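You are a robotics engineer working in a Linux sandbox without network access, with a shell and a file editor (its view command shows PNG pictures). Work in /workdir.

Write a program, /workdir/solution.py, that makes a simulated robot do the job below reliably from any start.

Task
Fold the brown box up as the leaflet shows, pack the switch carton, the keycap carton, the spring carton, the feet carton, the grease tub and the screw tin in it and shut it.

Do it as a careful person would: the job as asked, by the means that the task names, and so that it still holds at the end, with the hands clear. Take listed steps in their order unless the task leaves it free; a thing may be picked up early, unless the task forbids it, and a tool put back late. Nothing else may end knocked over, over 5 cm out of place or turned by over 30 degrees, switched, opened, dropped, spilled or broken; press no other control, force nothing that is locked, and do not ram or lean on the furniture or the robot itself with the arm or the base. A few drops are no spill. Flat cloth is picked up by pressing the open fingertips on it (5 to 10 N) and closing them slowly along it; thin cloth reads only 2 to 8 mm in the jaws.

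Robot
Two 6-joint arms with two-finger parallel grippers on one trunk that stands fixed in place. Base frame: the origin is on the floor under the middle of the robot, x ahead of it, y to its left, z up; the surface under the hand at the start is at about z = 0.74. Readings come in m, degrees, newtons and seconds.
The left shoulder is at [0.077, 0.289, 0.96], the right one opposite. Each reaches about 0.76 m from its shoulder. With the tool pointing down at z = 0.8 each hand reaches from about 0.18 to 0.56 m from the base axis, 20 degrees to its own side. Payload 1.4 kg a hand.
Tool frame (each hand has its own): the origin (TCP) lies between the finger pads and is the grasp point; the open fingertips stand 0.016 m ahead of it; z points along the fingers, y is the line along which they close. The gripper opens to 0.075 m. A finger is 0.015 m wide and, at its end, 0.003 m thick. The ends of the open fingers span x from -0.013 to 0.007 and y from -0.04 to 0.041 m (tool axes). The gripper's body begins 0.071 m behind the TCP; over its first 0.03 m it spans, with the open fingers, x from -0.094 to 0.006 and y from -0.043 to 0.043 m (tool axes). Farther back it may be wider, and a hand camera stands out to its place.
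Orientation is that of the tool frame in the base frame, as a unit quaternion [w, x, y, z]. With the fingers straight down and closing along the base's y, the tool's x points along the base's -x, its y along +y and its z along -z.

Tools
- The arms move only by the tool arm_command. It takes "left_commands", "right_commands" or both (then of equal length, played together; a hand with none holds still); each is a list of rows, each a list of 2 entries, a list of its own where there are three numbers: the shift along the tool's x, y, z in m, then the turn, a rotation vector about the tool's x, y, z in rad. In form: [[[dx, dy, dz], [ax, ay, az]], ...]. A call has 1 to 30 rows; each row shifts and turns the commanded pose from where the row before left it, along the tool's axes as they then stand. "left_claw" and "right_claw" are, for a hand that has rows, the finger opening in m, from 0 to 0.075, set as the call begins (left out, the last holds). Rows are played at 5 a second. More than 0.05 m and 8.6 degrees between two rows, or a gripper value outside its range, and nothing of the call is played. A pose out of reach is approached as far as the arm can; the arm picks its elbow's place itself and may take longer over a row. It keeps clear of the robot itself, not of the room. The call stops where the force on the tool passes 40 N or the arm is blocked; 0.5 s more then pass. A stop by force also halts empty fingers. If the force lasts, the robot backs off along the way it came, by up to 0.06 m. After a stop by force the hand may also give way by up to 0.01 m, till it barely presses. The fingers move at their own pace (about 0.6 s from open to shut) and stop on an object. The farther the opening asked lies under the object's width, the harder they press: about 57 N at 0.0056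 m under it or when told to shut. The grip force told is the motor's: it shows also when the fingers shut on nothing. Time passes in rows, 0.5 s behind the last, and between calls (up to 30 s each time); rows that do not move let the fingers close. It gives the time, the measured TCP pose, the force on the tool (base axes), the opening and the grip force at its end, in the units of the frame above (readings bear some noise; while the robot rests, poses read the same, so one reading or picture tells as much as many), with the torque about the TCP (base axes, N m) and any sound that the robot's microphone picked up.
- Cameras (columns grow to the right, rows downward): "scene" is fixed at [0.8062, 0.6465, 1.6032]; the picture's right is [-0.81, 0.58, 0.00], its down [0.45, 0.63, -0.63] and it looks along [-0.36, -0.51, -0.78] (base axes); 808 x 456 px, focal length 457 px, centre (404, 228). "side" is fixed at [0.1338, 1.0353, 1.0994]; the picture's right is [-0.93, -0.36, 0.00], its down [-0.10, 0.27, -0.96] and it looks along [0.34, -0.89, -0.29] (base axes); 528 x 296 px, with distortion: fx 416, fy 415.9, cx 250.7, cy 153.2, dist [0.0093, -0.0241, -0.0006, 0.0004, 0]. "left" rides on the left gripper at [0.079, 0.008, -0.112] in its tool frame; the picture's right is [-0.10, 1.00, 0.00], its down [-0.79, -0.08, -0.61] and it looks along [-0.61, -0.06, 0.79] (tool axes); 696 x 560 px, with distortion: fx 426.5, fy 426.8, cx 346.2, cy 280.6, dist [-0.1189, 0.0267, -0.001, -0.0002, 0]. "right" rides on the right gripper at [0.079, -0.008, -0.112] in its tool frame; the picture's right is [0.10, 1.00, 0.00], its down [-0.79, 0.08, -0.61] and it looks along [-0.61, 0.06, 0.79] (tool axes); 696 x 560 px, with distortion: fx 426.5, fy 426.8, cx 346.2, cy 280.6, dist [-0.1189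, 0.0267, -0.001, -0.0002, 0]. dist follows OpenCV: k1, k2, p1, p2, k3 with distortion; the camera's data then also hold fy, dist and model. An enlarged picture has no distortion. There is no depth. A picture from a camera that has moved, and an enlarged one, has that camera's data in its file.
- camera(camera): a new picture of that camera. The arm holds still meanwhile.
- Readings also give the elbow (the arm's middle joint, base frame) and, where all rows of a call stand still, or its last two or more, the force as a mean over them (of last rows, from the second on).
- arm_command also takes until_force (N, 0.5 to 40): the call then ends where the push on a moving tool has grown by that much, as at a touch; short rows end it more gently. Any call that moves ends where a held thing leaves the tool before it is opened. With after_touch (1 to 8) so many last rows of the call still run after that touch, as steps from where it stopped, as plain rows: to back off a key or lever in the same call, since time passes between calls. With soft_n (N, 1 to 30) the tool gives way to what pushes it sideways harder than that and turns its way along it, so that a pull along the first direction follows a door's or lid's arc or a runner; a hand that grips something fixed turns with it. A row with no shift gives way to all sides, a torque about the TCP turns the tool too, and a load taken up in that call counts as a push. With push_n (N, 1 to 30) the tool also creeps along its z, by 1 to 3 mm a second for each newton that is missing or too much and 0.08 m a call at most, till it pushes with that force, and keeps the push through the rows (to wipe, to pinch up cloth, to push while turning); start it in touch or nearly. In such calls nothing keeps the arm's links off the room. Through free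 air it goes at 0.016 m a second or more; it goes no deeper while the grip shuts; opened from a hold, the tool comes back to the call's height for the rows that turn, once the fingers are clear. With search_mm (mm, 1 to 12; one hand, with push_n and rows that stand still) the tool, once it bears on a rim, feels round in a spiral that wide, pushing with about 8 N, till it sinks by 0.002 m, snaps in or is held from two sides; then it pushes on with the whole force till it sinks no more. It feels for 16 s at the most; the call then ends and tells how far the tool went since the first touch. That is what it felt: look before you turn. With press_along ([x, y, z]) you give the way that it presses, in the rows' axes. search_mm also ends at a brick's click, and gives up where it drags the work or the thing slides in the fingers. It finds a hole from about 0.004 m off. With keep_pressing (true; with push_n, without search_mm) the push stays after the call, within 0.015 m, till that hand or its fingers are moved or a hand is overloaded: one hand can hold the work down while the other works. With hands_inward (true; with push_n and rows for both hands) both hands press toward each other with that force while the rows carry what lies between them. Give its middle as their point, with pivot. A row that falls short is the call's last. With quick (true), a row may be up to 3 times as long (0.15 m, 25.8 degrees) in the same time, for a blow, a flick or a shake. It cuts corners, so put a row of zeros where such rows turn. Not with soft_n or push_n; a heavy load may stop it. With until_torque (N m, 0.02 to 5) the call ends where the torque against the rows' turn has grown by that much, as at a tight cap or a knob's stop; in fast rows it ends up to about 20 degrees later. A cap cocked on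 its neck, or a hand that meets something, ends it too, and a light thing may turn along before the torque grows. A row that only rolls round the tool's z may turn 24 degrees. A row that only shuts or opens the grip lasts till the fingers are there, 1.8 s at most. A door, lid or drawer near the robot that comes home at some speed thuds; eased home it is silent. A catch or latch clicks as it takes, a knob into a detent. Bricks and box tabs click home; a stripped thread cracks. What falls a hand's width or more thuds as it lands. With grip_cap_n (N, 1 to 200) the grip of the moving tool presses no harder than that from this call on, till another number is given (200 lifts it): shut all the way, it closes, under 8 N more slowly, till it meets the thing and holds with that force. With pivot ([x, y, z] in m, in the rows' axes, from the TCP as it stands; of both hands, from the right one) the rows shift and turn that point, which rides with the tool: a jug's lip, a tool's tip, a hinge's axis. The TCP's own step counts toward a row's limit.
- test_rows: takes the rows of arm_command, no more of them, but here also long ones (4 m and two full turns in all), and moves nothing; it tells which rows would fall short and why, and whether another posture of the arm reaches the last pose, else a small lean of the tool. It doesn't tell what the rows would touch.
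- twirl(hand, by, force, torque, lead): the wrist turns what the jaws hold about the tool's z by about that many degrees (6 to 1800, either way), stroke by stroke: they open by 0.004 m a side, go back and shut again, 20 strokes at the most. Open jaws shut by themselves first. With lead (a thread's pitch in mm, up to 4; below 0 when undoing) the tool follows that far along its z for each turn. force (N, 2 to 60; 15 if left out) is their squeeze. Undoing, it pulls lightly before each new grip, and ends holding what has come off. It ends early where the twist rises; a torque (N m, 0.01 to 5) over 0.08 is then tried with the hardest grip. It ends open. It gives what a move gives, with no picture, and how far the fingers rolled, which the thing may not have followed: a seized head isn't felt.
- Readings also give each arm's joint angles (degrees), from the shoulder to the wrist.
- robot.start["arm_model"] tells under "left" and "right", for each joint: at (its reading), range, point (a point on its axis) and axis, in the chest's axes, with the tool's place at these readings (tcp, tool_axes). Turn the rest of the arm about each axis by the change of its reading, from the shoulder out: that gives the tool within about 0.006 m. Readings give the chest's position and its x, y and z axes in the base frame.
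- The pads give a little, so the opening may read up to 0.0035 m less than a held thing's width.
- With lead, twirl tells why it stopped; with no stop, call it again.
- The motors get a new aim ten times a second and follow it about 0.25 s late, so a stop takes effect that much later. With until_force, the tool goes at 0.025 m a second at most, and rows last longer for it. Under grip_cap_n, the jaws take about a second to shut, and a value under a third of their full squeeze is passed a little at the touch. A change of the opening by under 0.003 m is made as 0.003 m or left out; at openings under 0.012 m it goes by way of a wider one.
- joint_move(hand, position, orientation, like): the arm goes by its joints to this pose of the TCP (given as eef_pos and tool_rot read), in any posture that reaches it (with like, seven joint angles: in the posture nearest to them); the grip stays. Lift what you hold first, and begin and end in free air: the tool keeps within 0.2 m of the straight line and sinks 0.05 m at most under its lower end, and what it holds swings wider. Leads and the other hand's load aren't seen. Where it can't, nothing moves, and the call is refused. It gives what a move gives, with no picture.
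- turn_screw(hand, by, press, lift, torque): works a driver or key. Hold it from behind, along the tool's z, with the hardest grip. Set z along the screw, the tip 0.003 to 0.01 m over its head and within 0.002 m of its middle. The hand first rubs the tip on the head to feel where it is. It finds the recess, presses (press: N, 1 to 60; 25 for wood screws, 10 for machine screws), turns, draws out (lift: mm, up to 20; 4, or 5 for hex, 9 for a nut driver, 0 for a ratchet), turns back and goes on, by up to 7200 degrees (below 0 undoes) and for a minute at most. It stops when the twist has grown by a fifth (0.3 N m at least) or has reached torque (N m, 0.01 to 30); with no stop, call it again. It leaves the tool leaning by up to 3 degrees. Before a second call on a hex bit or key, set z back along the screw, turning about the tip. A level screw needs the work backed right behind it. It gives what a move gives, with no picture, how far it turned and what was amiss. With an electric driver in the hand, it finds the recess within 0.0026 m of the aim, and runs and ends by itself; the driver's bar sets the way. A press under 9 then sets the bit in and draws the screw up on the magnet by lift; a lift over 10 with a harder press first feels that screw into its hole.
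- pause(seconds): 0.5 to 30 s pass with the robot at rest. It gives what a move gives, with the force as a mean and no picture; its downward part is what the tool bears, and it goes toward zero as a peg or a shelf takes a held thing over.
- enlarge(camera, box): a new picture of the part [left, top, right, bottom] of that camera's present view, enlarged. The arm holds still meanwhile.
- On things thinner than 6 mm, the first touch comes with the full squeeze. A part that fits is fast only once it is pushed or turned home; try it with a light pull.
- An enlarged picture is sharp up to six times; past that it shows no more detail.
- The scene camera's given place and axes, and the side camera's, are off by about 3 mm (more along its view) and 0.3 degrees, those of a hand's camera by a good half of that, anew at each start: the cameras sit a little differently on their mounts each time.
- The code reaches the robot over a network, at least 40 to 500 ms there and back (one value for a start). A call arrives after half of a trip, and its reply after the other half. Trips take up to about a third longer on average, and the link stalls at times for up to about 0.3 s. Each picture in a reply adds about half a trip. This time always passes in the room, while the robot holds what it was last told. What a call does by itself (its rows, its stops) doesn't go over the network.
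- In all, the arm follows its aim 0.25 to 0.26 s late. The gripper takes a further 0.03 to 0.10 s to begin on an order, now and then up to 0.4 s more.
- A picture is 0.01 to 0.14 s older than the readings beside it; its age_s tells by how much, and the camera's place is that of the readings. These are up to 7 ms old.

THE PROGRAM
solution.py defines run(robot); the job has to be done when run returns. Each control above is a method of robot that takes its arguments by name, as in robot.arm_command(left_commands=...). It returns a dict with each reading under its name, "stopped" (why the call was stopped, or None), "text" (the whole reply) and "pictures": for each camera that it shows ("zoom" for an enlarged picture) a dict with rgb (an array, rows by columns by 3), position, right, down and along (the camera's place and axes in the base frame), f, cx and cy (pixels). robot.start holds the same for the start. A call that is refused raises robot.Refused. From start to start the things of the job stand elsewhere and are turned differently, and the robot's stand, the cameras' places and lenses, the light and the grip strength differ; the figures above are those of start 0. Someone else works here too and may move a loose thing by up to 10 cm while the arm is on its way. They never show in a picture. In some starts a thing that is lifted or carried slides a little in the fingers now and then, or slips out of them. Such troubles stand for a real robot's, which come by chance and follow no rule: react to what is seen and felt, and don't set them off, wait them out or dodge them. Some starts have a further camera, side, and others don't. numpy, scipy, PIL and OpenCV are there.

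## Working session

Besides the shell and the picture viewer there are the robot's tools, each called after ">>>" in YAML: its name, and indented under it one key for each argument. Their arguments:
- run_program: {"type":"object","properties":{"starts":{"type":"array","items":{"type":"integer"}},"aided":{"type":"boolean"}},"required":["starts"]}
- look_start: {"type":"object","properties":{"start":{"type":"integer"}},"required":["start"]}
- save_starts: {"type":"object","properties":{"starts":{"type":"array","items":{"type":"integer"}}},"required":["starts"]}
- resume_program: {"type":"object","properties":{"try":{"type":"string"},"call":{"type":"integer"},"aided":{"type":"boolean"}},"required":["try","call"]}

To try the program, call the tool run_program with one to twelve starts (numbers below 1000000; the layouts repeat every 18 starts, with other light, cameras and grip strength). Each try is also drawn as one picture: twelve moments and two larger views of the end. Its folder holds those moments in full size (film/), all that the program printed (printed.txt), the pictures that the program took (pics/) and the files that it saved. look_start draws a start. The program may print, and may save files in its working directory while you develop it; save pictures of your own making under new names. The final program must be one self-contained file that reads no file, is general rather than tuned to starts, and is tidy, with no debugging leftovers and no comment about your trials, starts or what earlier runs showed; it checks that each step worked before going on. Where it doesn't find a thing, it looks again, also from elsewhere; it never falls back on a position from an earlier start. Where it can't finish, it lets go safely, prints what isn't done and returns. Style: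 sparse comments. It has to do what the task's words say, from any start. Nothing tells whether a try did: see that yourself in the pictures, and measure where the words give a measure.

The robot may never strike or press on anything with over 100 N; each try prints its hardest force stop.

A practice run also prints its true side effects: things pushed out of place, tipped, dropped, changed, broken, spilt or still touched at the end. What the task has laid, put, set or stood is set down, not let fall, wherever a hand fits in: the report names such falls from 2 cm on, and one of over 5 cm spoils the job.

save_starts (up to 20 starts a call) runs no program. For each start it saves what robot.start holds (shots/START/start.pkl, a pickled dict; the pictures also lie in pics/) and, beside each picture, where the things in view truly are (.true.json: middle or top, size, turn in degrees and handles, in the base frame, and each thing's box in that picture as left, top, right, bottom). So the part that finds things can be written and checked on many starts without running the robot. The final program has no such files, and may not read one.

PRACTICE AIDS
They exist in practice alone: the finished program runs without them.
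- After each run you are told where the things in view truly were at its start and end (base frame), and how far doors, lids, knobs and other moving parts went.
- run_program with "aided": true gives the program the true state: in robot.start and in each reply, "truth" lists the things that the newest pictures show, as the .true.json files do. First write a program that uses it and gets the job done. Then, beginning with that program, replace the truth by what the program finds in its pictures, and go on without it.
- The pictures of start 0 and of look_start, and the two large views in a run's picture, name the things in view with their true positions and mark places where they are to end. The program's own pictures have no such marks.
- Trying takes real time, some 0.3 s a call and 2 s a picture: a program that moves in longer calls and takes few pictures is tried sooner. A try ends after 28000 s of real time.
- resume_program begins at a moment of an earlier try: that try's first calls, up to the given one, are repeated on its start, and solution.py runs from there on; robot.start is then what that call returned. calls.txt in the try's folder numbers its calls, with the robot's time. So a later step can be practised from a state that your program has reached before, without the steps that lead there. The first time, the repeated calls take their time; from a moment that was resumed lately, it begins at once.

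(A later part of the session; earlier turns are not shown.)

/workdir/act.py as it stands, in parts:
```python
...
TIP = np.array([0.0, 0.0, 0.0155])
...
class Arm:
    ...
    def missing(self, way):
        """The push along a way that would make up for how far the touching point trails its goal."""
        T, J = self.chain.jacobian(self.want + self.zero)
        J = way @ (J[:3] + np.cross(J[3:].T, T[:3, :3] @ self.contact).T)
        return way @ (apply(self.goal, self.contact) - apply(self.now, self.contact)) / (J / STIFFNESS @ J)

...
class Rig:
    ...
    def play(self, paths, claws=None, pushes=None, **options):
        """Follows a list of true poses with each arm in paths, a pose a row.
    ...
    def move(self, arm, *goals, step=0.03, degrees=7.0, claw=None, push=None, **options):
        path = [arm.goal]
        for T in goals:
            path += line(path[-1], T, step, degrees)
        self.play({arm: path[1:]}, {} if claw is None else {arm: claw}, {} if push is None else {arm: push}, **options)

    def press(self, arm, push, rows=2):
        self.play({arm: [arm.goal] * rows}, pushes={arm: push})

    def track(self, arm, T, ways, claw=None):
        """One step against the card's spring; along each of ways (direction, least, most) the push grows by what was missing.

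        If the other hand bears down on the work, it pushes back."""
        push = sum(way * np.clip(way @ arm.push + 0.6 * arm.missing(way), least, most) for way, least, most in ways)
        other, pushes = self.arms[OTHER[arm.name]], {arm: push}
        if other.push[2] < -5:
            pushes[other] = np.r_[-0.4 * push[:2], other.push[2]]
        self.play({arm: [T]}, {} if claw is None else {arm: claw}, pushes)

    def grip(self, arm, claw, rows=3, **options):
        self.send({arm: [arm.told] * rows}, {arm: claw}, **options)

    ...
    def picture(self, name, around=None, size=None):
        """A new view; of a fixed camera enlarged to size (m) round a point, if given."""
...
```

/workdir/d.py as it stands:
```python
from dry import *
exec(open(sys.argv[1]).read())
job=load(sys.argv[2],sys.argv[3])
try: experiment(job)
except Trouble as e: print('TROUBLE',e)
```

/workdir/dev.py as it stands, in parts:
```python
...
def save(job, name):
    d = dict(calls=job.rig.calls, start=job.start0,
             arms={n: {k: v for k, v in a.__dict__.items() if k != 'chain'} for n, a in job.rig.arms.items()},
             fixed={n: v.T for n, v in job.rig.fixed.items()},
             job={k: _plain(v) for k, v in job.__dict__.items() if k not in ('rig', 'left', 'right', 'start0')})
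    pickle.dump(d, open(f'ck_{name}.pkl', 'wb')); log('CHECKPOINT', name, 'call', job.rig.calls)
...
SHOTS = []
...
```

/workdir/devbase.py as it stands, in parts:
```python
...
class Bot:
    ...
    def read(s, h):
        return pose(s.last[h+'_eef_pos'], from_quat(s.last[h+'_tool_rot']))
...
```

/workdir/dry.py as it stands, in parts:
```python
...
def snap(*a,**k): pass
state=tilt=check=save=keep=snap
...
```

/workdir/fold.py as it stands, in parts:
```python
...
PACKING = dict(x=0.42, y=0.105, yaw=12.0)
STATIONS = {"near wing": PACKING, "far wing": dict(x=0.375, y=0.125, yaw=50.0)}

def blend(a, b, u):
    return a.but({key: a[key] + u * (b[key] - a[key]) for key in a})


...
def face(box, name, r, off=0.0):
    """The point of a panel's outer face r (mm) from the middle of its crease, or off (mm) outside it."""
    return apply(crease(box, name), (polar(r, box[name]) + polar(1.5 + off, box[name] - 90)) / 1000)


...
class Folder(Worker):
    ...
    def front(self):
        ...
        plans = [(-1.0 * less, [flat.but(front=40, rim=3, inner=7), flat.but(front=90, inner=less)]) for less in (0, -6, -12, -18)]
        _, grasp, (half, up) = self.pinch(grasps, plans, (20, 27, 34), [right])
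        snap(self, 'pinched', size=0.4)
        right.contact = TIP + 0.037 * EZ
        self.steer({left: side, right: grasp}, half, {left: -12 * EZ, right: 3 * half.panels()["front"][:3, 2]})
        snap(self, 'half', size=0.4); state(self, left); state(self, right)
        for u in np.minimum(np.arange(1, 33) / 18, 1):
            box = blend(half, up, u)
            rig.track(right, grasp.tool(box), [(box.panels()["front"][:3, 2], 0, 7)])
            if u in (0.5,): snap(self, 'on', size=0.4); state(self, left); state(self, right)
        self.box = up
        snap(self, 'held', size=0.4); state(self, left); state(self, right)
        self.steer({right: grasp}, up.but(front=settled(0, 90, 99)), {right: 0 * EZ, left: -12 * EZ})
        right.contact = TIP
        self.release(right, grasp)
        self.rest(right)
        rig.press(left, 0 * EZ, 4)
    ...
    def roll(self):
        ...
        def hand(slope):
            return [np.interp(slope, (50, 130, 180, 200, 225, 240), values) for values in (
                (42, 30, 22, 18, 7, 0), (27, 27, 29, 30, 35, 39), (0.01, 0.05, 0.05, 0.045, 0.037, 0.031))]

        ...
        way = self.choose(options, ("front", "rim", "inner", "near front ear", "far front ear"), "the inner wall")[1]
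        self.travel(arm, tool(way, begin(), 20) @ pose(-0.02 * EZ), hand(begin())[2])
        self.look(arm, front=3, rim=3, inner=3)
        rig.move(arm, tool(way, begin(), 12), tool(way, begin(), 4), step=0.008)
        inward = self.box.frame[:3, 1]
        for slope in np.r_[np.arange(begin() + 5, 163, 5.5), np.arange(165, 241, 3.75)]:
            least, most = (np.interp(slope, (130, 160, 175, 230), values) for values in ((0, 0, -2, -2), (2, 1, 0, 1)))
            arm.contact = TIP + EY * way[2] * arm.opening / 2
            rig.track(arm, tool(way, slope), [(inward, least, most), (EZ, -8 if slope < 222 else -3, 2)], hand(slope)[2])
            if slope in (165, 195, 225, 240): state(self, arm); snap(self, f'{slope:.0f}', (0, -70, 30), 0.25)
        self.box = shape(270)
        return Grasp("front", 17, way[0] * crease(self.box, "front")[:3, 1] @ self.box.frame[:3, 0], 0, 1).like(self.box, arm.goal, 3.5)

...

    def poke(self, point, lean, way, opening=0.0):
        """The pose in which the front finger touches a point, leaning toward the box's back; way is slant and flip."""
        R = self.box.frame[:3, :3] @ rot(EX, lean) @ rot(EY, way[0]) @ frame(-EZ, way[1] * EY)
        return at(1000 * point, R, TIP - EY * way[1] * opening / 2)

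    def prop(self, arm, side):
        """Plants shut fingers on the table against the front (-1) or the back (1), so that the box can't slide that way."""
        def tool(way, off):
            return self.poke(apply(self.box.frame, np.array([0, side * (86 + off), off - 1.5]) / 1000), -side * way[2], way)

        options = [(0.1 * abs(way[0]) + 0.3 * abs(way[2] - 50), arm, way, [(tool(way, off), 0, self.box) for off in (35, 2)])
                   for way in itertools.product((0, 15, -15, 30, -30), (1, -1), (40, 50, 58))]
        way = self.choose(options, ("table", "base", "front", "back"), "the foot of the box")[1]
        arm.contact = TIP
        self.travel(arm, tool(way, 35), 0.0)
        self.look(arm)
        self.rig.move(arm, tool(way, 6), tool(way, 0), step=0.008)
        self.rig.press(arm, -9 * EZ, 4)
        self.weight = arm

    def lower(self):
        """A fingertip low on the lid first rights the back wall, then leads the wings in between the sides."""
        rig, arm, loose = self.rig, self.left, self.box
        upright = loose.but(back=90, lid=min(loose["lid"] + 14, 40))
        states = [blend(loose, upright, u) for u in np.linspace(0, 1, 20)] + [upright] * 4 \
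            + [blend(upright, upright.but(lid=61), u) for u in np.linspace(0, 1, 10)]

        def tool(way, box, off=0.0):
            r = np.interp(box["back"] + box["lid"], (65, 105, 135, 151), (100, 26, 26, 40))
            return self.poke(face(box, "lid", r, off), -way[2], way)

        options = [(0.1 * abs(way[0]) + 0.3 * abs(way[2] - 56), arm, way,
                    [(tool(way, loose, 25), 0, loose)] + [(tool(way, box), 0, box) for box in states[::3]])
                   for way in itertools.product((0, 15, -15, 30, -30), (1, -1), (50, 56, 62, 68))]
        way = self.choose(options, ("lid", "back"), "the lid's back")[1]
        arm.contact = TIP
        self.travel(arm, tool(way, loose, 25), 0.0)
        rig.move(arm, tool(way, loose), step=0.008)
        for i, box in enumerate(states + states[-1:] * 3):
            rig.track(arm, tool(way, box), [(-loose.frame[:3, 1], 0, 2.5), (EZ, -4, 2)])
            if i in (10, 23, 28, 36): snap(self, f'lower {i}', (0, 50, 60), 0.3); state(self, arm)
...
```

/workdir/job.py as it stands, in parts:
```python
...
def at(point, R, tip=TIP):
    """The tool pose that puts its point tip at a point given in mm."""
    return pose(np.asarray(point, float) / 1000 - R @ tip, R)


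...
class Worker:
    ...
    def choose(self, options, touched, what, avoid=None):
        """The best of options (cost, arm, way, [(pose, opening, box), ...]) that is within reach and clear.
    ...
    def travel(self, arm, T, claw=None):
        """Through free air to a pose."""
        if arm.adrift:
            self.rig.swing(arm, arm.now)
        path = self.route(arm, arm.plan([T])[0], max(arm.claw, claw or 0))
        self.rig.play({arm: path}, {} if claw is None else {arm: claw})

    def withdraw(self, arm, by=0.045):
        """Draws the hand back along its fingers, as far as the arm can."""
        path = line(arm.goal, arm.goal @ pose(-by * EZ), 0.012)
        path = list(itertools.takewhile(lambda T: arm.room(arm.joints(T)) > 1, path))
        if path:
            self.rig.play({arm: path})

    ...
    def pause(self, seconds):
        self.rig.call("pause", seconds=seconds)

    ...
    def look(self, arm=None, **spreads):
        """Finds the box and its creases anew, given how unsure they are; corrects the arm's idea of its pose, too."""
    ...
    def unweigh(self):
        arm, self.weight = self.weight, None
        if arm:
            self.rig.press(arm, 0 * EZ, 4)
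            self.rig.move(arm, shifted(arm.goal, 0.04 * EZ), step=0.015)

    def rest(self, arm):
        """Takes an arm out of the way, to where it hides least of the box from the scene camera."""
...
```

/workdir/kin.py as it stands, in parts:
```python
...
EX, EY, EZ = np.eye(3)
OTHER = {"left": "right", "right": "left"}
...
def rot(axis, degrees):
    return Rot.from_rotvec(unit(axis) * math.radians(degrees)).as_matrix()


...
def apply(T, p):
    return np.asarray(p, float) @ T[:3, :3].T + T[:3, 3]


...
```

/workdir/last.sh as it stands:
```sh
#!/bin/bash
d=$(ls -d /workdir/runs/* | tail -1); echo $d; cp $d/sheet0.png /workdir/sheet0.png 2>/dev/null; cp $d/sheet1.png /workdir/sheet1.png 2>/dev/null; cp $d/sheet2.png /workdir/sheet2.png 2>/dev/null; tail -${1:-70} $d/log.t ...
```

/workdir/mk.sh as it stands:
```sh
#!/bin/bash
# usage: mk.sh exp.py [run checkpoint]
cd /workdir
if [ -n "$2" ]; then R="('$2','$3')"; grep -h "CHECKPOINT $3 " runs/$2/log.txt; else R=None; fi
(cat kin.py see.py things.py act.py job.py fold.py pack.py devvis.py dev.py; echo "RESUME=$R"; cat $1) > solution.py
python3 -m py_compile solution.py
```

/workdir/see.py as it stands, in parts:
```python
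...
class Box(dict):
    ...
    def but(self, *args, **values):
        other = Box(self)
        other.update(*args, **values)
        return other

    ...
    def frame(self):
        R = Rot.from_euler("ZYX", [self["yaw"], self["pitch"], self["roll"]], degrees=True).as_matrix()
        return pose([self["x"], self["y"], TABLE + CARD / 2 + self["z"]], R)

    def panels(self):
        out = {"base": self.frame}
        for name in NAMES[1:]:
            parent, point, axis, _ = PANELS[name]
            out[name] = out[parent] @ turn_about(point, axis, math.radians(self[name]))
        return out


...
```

```bash
cd /workdir && ./last.sh 200 200 | grep -v choose | tail -50
```

```text
/workdir/runs/049_start4
look 774 0.67/240 0.57/89 [-0.5 -1.8  0.9] err 3.9 -8.5 -0.7 
things 776   swi L 0.87 [-4, -15, 0] 0 key L 0.89 [-5, -15, 0] -7 spr L 0.92 [-6, -16, 0] 8 fee L 0.78 [-5, -13, 0] -2 gre L 1.25 [-5, -15, 0] scr L 1.25 [-6, -15, 0]
things 778 switch carton  swi L 1.02 [-6, -14, 0] 0
     right tip [  58.1 -215.5   12.7] lag [-1.1 -0.8 -2.9] push [0. 0. 0.] F [0.4 1.5 0.1] open 45.6 grip 17.0
astray {'far wing': 10}
look 789 0.72/228 0.66/69 [-0.1 -0.3 -1.8] err 3.9 -8.6 -0.7 
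     right tip [ 38.5 -29.4   1.2] lag [-1.5 -1.4 -3.4] push [0. 0. 0.] F [-1.2 -1.   2.8] open 45.6 grip 16.8
things 798 switch carton  swi P 1.03 [3, -9, -2] -2
things 800 keycap carton  key L 0.97 [-6, -17, 0] -2
     right tip [ 106.1 -279.9   15.8] lag [0.2 0.9 0.2] push [0. 0. 0.] F [ 0.6  0.8 -0.1] open 35.1 grip 16.3
astray {'far wing': 10}
look 813 0.67/198 0.46/132 [-0.1 -2.  -0.4] err 3.9 -9.3 -0.8 
     right tip [-59.1  20.5   9. ] lag [-1.1 -1.5  4.4] push [0. 0. 0.] F [-0.7 -1.5  4.1] open 35.1 grip 16.7
things 822 keycap carton  key P 1.01 [5, -9, -2] -3
things 824 spring carton  spr L 0.87 [-5, -19, 0] -2
     right tip [ 203.8 -201.3   20.1] lag [1.9 0.6 3.2] push [0. 0. 0.] F [-1.6 -0.5 -0.4] open 39.2 grip 16.7
astray {'far wing': 10}
look 836 0.63/187 0.60/100 [ 0.1 -1.6 -1.2] err 3.7 -9.1 -0.8 
     right tip [-1.7 33.4 11.6] lag [ 0.3 -0.6  5.7] push [0. 0. 0.] F [ 0.9 -0.3  3.3] open 39.2 grip 16.8
things 845 spring carton  spr P 1.05 [6, -10, -2] 2
things 847 feet carton  fee L 1.02 [-6, -15, 0] -2
     right tip [   9.9 -280.8   14.6] lag [-0.9 -0.9 -0.9] push [0. 0. 0.] F [0.1 0.2 0.3] open 31.1 grip 17.4
astray {'far wing': 10}
look 854 0.66/240 0.63/94 [ 0.7 -0.5 -0.8] err 4.1 -9.8 -0.9 
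     right tip [-46.8 -28.2   7.5] lag [-0.8 -0.2  3. ] push [0. 0. 0.] F [-0.5 -0.6  3.6] open 31.1 grip 17.4
things 863 feet carton  fee P 1.13 [3, -7, -2] -3
things 865 grease tub  gre L 1.24 [-2, -16, 0]
     right tip [ 111.4 -198.1   14.1] lag [ 1.3  0.4 -1.4] push [0. 0. 0.] F [ 0.4 -0.9 -0.2] open 32.8 grip 17.2
astray {'far wing': 10}
look 875 0.67/239 0.63/101 [ 1.2 -0.8  0.3] err 4.0 -9.7 -0.8 
     right tip [ -6.2 -30.2   5.8] lag [-0.2 -0.2  1.2] push [0. 0. 0.] F [0.6 0.9 4.6] open 32.8 grip 17.1
things 884 grease tub  gre P 1.27 [3, -10, -2]
things 886 screw tin  scr L 1.24 [-6, -18, 0]
     right tip [ 202.5 -282.3   17.9] lag [ 1.5 -1.1  1. ] push [0. 0. 0.] F [-0.5  0.6  0.1] open 34.7 grip 16.6
look 896 0.70/212 0.56/86 [-0.8 -1.  -0. ] err 4.1 -8.7 -0.8 
     right tip [50.2 32.3  9. ] lag [0.2 0.3 3.2] push [0. 0. 0.] F [-0.4  0.6  3.4] open 34.7 grip 16.6
things 905 screw tin  scr P 1.27 [6, -9, -2]
[0] packed | x 0.3813 y 0.1098 yaw -2.9 z 0.741 tilt 0 rim=82 front=90 inner=98 ffe=90 near wing=89 near=91 tuck=65
CHECKPOINT packed call 907
```

View /workdir/sheet0.png

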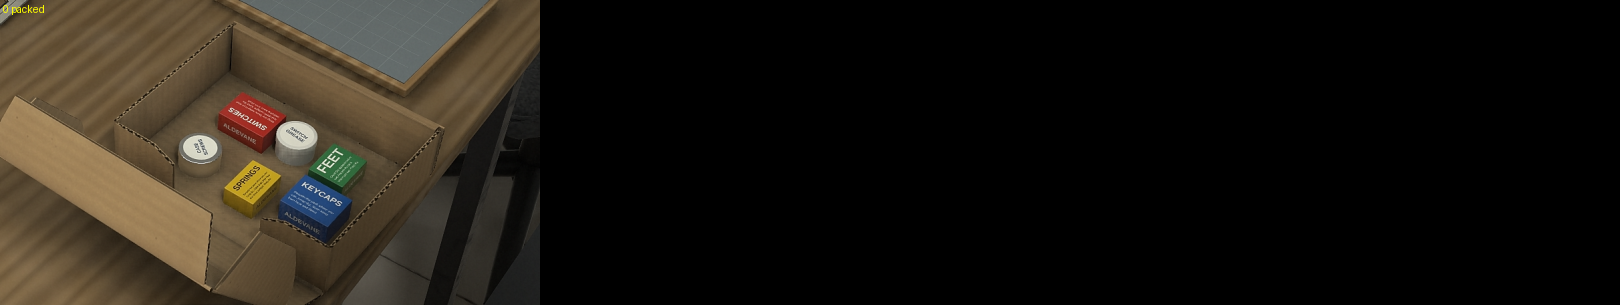

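```bash
cd /workdir && python3 - <<'E'
s=open('act.py').read()
a=s.index('    def track(self'); b=s.index('    def grip(self')
s=s[:a]+'''    def track(self, arm, T, ways, claw=None, share=0.0):
        """One step against the card's spring; along each of ways (direction, least, most) the push grows by what was missing.

        The other hand pushes back with a share of that."""
        push = sum(way * np.clip(way @ arm.push + 0.6 * arm.missing(way), least, most) for way, least, most in ways)
        other, pushes = self.arms[OTHER[arm.name]], {arm: push}
        if share:
            pushes[other] = np.r_[-share * push[:2], other.push[2]]
        self.play({arm: [T]}, {} if claw is None else {arm: claw}, pushes)

'''+s[b:]
open('act.py','w').write(s)
s=open('fold.py').read()
s=s.replace('''[(box.panels()["front"][:3, 2], 0, 7)])''','''[(box.panels()["front"][:3, 2], 0, 7)], share=0.4)''')
s=s.replace('''hand(slope)[2])
            if slope in''','''hand(slope)[2], 0.4)
            if slope in''')
a=s.index('    def poke(self')
s=s[:a]+'''    def poke(self, point, lean, way, opening=0.0):
        """The pose in which the front finger touches a point, leaning toward the box's back; way is slant and flip."""
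        R = self.box.frame[:3, :3] @ rot(EX, lean) @ rot(EY, way[0]) @ frame(-EZ, way[1] * EY)
        return at(1000 * point, R, TIP - EY * way[1] * opening / 2)

    def prop(self):
        """The right hand plants its shut fingers on the table against the front, so that the box can't slide that way."""
        arm = self.right

        def tool(way, off):
            return self.poke(apply(self.box.frame, np.array([0, -86 - off, off - 1.5]) / 1000), way[2], way)

        options = [(0.1 * abs(way[0]) + 0.3 * abs(way[2] - 50), arm, way, [(tool(way, off), 0, self.box) for off in (35, 2)])
                   for way in itertools.product((0, 15, -15, 30, -30), (1, -1), (40, 50, 58))]
        way = self.choose(options, ("table", "base", "front"), "the foot of the box")[1]
        arm.contact = TIP
        self.travel(arm, tool(way, 35), 0.0)
        self.look(arm)
        self.rig.move(arm, tool(way, 6), tool(way, 0), step=0.008)
        self.rig.press(arm, -9 * EZ, 4)
        self.weight = arm

    def cradle(self, way, box, off=0.0):
        """The pose with one fingertip on the lid and the other, if the hand can lean that far, behind the back wall."""
        upper = face(box, "lid", 67 - 10 * math.cos(math.radians(box["lid"])), off)
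        span = (upper - face(box, "back", 43, off)) @ box.frame[:3, :3]
        return self.poke(upper, -min(way[2], math.degrees(math.atan2(span[2], -span[1]))), way, CRADLE)

    def lower(self):
        """The left hand rights the back wall, then leads the wings in between the sides."""
        rig, arm, loose = self.rig, self.left, self.box
        corners = [loose] + [loose.but(back=back, lid=lid) for back, lid in ((68, 48), (90, 32), (90, 32), (90, 68), (90, 68))]
        states = [blend(a, b, (i + 1) / n) for a, b, n in zip(corners, corners[1:], (12, 8, 4, 14, 3)) for i in range(n)]
        options = [(0.2 * abs(way[0]) + 0.5 * abs(way[2] - 66), arm, way,
                    [(self.cradle(way, loose, 15), CRADLE, loose)]
                    + [(self.cradle(way, box), CRADLE, box) for box in states[::4] + [loose.but(back=90, lid=90, tuck=90)]])
                   for way in itertools.product((0, 10, -10, 20, -20, 30, -30), (1, -1), (56, 60, 66))]
        way = self.choose(options, ("lid", "back"), "the lid's back")[1]
        arm.contact = TIP
        self.travel(arm, self.cradle(way, loose, 15), CRADLE)
        rig.move(arm, self.cradle(way, loose), step=0.008)
        for i, box in enumerate(states):
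            rig.track(arm, self.cradle(way, box), [(-loose.frame[:3, 1], 0, np.interp(box["lid"], (55, 68), (4, 1))), (EZ, -5, 3)])
            if i in (11, 23, 30, 40): snap(self, f'lower {i}', (0, 50, 60), 0.3); state(self, arm)
        self.box = states[-1]
        return way

    def insert(self, hold):
        """A right fingertip folds the tuck while the left hand lowers it in behind the inner wall."""
        rig, left, right = self.rig, self.left, self.right
        self.unweigh()

        def tool(way, box, off=0.0):
            return self.poke(face(box, "tuck", 27, off), 45, way)

        def course():
            return self.box.but(lid=68, tuck=112), self.box.but(lid=78, tuck=102)

        options = [(0.1 * abs(way[0]), right, way, [(tool(way, self.box, 25), 0, self.box)] + [(tool(way, box), 0, box) for box in course()])
                   for way in itertools.product((0, 10, -10, 20, -20), (1, -1))]
        way = self.choose(options, ("tuck", "lid", "rim", "inner", "front"), "the tuck")[1]
        self.travel(right, tool(way, self.box, 25), 0.0)
        self.look(right, lid=4, tuck=4)
        SHOTS.append(('hand', rig.picture('right').rgb))
        folded, entered = course()
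        inward = self.box.frame[:3, 1]
        rig.move(right, tool(way, self.box, 4), step=0.006)
        for a, b, n in ((self.box, folded, 10), (folded, folded, 3), (folded, entered, 6)):
            for u in np.arange(1, n + 1) / n:
                box = blend(a, b, u)
                rig.track(right, tool(way, box), [(inward, 0, 6), (EZ, -3, 2)], share=0.7)
                rig.track(left, self.cradle(hold, box), [(inward, *[inward @ left.push] * 2), (EZ, -9, 2)])
            snap(self, 'tucking', (0, -40, 60), 0.25); state(self, right); state(self, left)
        self.box = entered
        rig.play({right: [right.goal] * 4}, pushes={right: 0 * EZ, left: left.push * EZ})
        self.withdraw(right, 0.025)
        snap(self, 'entered', (0, -40, 60), 0.25); state(self, right); state(self, left)
        for u in np.linspace(0, 1, 8):
            rig.track(left, self.cradle(hold, entered.but(lid=78 + 14 * u)), [(EZ, -10, 2)])
        self.box = entered.but(lid=90, tuck=90)
        snap(self, 'shut', (0, -40, 60), 0.25); state(self, left)
        self.pause(15)
        rig.press(left, 0 * EZ, 4)
        self.withdraw(left)
'''
s=s.replace('STATIONS = ','CRADLE = 0.068\nSTATIONS = ')
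open('fold.py','w').write(s)
E
cat > e16.py <<'E'
def experiment(job):
    job.prop(); save(job,'propped')
    way=job.lower(); job.way=way; save(job,'lowered')
    job.insert(way)
    job.rest(job.left); job.rest(job.right); job.pause(20)
    snap(job,'end',(0,0,30),0.25); job.look(lid=4)
E
echo "SHOTS=[]; Rig.picture=lambda *a: type('V',(),dict(rgb=0))" >> dry.py
python3 d.py e16.py 049_start4 packed
```

```text
choose the foot of the box right (0, 1, 40) 5.8 of 15
      route right 12 rows, direct 11 0.2 s
choose the lid's back left (-10, 1, 56) 13.0 of 11
      route left 48 rows, direct 21 1.0 s
choose the tuck right (0, 1) -7.5 of 5
      route right 11 rows, direct 4 0.2 s
      route left 38 rows, direct 35 1.5 s
      route right 11 rows, direct 10 0.2 s
```

```bash
cd /workdir && ./mk.sh e16.py 049_start4 packed
```

```text
CHECKPOINT packed call 907
```

>>> resume_program:
  try: "049_start4"
  call: 907
  aided: true

```text
start 4: the program ran to its end; ended at 1790 s after 122 calls; force stops 0; side effects: none; picture: runs/050_start4/film.png
truly, at the start (base frame, m): brown box middle [0.457, 0.197, 0.741], turned -11.0 degrees; switch carton middle [0.389, -0.084, 0.762], turned -93.0 degrees; brown box inside top [0.457, 0.199, 0.743], turned -11.0 degrees; keycap carton middle [0.479, -0.169, 0.763], turned -93.0 degrees; spring carton middle [0.579, -0.095, 0.761], turned -93.0 degrees; feet carton middle [0.384, -0.164, 0.761], turned -93.0 degrees; grease tub middle [0.484, -0.089, 0.762], turned -93.0 degrees; screw tin middle [0.574, -0.175, 0.761], turned -93.0 degrees; brown box left front ear middle [0.311, 0.115, 0.741], turned to -0.0 degrees (shut 90.0, open 0.0); brown box left side middle [0.331, 0.221, 0.741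], turned to 0.0 degrees (shut 90.0, open 0.0); brown box front wall middle [0.437, 0.091, 0.741], turned to -0.0 degrees (shut 90.0, open 0.0); brown box wall top middle [0.431, 0.061, 0.741], turned to -0.0 degrees (shut 90.0, open 0.0); brown box inner wall middle [0.426, 0.032, 0.741], turned to -0.0 degrees (shut 90.0, open 0.0); brown box left back ear middle [0.351, 0.326, 0.741], turned to 0.0 degrees (shut 90.0, open 0.0); brown box back wall middle [0.477, 0.303, 0.741], turned to -0.0 degrees (shut 90.0, open 0.0); brown box right front ear middle [0.563, 0.068, 0.741], turned to -0.0 degrees (shut 90.0, open 0.0)
truly, at the end (base frame, m): brown box middle [0.384, 0.103, 0.741], turned -3.0 degrees; spring carton middle [0.381, 0.138, 0.752], turned -92.0 degrees; spare parts board middle [0.481, -0.129, 0.746], turned -93.0 degrees; brown box wall top middle [0.38, 0.024, 0.795], turned to 81.6 degrees (shut 90.0, open 0.0); brown box front wall middle [0.38, 0.021, 0.768], turned to 89.5 degrees (shut 90.0, open 0.0); brown box inner wall middle [0.38, 0.028, 0.769], turned to 97.6 degrees (shut 90.0, open 0.0); brown box lid flap middle [0.38, 0.032, 0.767], turned to 85.5 degrees (shut 90.0, open 0.0); brown box lid middle [0.384, 0.11, 0.792], turned to 94.3 degrees (shut 90.0, open 0.0); brown box left side middle [0.282, 0.107, 0.768], turned to 90.6 degrees (shut 90.0, open 0.0); brown box left lid wing middle [0.286, 0.112, 0.771], turned to 89.0 degrees (shut 90.0, open 0.0); brown box right lid wing middle [0.479, 0.103, 0.771], turned to 93.5 degrees (shut 90.0, open 0.0); brown box right side middle [0.485, 0.098, 0.768], turned to 89.6 degrees (shut 90.0, open 0.0); brown box left back ear middle [0.315, 0.184, 0.768], turned to 90.0 degrees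 (shut 90.0, open 0.0); brown box back wall middle [0.387, 0.185, 0.768], turned to 87.8 degrees (shut 90.0, open 0.0)
truly, parts that move: brown box left front ear turns from 90 (shut) to 0 (open) degrees: -0 at the start, -0 to 89.6 on the way, 89.6 at the end; brown box left side turns from 90 (shut) to 0 (open) degrees: 0 at the start, 0 to 90.9 on the way, 90.6 at the end; brown box front wall turns from 90 (shut) to 0 (open) degrees: -0 at the start, -0 to 89.6 on the way, 89.5 at the end; brown box wall top turns from 90 (shut) to 0 (open) degrees: -0 at the start, -0 to 81.9 on the way, 81.6 at the end; brown box inner wall turns from 90 (shut) to 0 (open) degrees: -0 at the start, -0 to 98.6 on the way, 97.6 at the end; brown box left back ear turns from 90 (shut) to 0 (open) degrees: 0 at the start, 0 to 90 on the way, 90 at the end; brown box back wall turns from 90 (shut) to 0 (open) degrees: -0 at the start, -0 to 90.5 on the way, 87.8 at the end; brown box right front ear turns from 90 (shut) to 0 (open) degrees: -0 at the start, -0 to 89.6 on the way, 89.6 at the end
```

```bash
cd /workdir && ./last.sh 70 200
```

```text
/workdir/runs/050_start4
choose the foot of the box right (0, 1, 40) 5.8 of 15
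look 910 0.73/240 0.64/77 [ 1.5 -0.7  1.4] err 4.0 -8.9 -0.7 
CHECKPOINT propped call 912
choose the lid's back left (-10, 1, 56) 13.0 of 11
[0] lower 11 | x 0.3820 y 0.1070 yaw -2.9 z 0.741 tilt 0 front=90 inner=98 rim=82 lid=38 back=73 nbe=90 fbe=89 far wing=94 near wing=89
     left tip [ 4.  93.  76.8] lag [ 4.  -2.3  1. ] push [0.  0.  1.5] F [ 1.   1.9 -0.5] open 67.7 grip 0.0
[1] lower 23 | x 0.3820 y 0.1068 yaw -2.9 z 0.741 tilt 0 front=90 inner=98 rim=82 lid=40 back=84 fbe=89 nbe=90 far wing=94 near wing=89
     left tip [ 3.9 68.3 76.4] lag [ 3.9 -2.5  1.2] push [0.  0.  0.3] F [0.1 0.6 0.2] open 67.7 grip 0.0
[2] lower 30 | x 0.3820 y 0.1068 yaw -2.9 z 0.741 tilt 0 front=90 inner=98 rim=82 back=90 lid=49 nbe=90 fbe=90 far wing=94 near wing=89
     left tip [ 3.4 57.5 68.2] lag [ 3.4 -1.9 -0.1] push [ 0.   0.  -0.5] F [1.1 2.  1.8] open 67.8 grip 0.0
[3] lower 40 | x 0.3820 y 0.1068 yaw -2.9 z 0.741 tilt 0 front=90 inner=98 rim=82 back=90 lid=68 tuck=65 fbe=90 nbe=90 far wing=94
     left tip [ 4.8 52.2 60.7] lag [ 4.8 -0.5 -0.2] push [0.  0.  1.3] F [-1.1  1.4  0.7] open 67.7 grip 0.0
CHECKPOINT lowered call 960
choose the tuck right (0, 1) -7.5 of 5
look 965 0.71/31 0.88/26 [ 0.5 -0.9  0.1] err 3.6 -11.8 -1.0 lid=69/68 tuck=67/65
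[5] tucking | x 0.3835 y 0.1022 yaw -2.4 z 0.741 tilt 0 tuck=101 rim=82 back=86 lid=75 inner=98 front=90 fbe=89 nbe=90 near wing=89 far=89
     right tip [  3.8 -66.8  81.1] lag [ 3.8 -3.6 -0.3] push [-0.   4.  -0.4] F [-0.7 -6.7  0.7] open 0.0 grip 0.0
     left tip [ 5.9 52.  60.9] lag [5.9 0.2 0.5] push [ 0.  -2.8 -1.8] F [0.5 3.1 3. ] open 67.9 grip 1.3
[6] tucking | x 0.3835 y 0.1024 yaw -2.4 z 0.741 tilt 0 tuck=107 rim=82 back=86 lid=75 inner=98 front=90 fbe=89 nbe=90 near wing=89 far=89
     right tip [  3.7 -64.6  81.4] lag [ 3.7 -1.4  0.1] push [-0.   5.3 -0.4] F [-1.1 -5.5  0.1] open 0.0 grip 0.1
     left tip [ 5.9 51.9 61. ] lag [5.9 0.1 0.5] push [-0.  -3.7 -2.2] F [0.5 4.5 3.6] open 67.9 grip 1.0
[7] tucking | x 0.3836 y 0.1025 yaw -2.4 z 0.741 tilt 0 rim=82 tuck=104 inner=98 front=90 back=88 lid=84 fbe=89 nbe=90 near wing=89 far=89
     right tip [  3.3 -70.8  55.2] lag [ 3.3 -0.1 -0.5] push [-0.   5.  -0.7] F [ 0.8 -3.8 -0.9] open 0.0 grip 0.0
     left tip [ 5.3 48.8 55. ] lag [ 5.3 -0.4 -0.3] push [ 0.  -3.5 -1.9] F [-0.3  5.7  2.5] open 67.9 grip 0.0
[8] entered | x 0.3835 y 0.1038 yaw -2.7 z 0.741 tilt 0 rim=82 tuck=92 back=87 lid=85 front=90 inner=98 fbe=89 nbe=90 near wing=89 far=89
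     right tip [ -0.5 -89.4  70.2] lag [-0.5 -1.  -3.2] push [0. 0. 0.] F [ 0.9  1.3 -1.3] open 0.0 grip 0.1
     left tip [ 5.2 51.2 54.4] lag [ 5.2  2.  -0.9] push [ 0.   0.  -1.9] F [-0.9  1.6  2.6] open 67.8 grip 0.7
[9] shut | x 0.3835 y 0.1033 yaw -2.7 z 0.741 tilt 0 rim=82 back=90 lid=92 front=90 inner=98 tuck=88 fbe=93 nbe=90 near wing=89 far=90
     left tip [ 5.4 48.6 50.3] lag [5.4 1.4 3.1] push [ 0.  0. -0.] F [-1.9  2.4  4.8] open 67.7 grip 0.1
[10] end | x 0.3837 y 0.1025 yaw -2.7 z 0.741 tilt 0 rim=82 front=90 inner=98 tuck=86 lid=94 near=91 near wing=89 far wing=94 far=90
look 1029 0.58/90  err 3.9 -10.6 -1.0 lid=93/94 tuck=90/86
```

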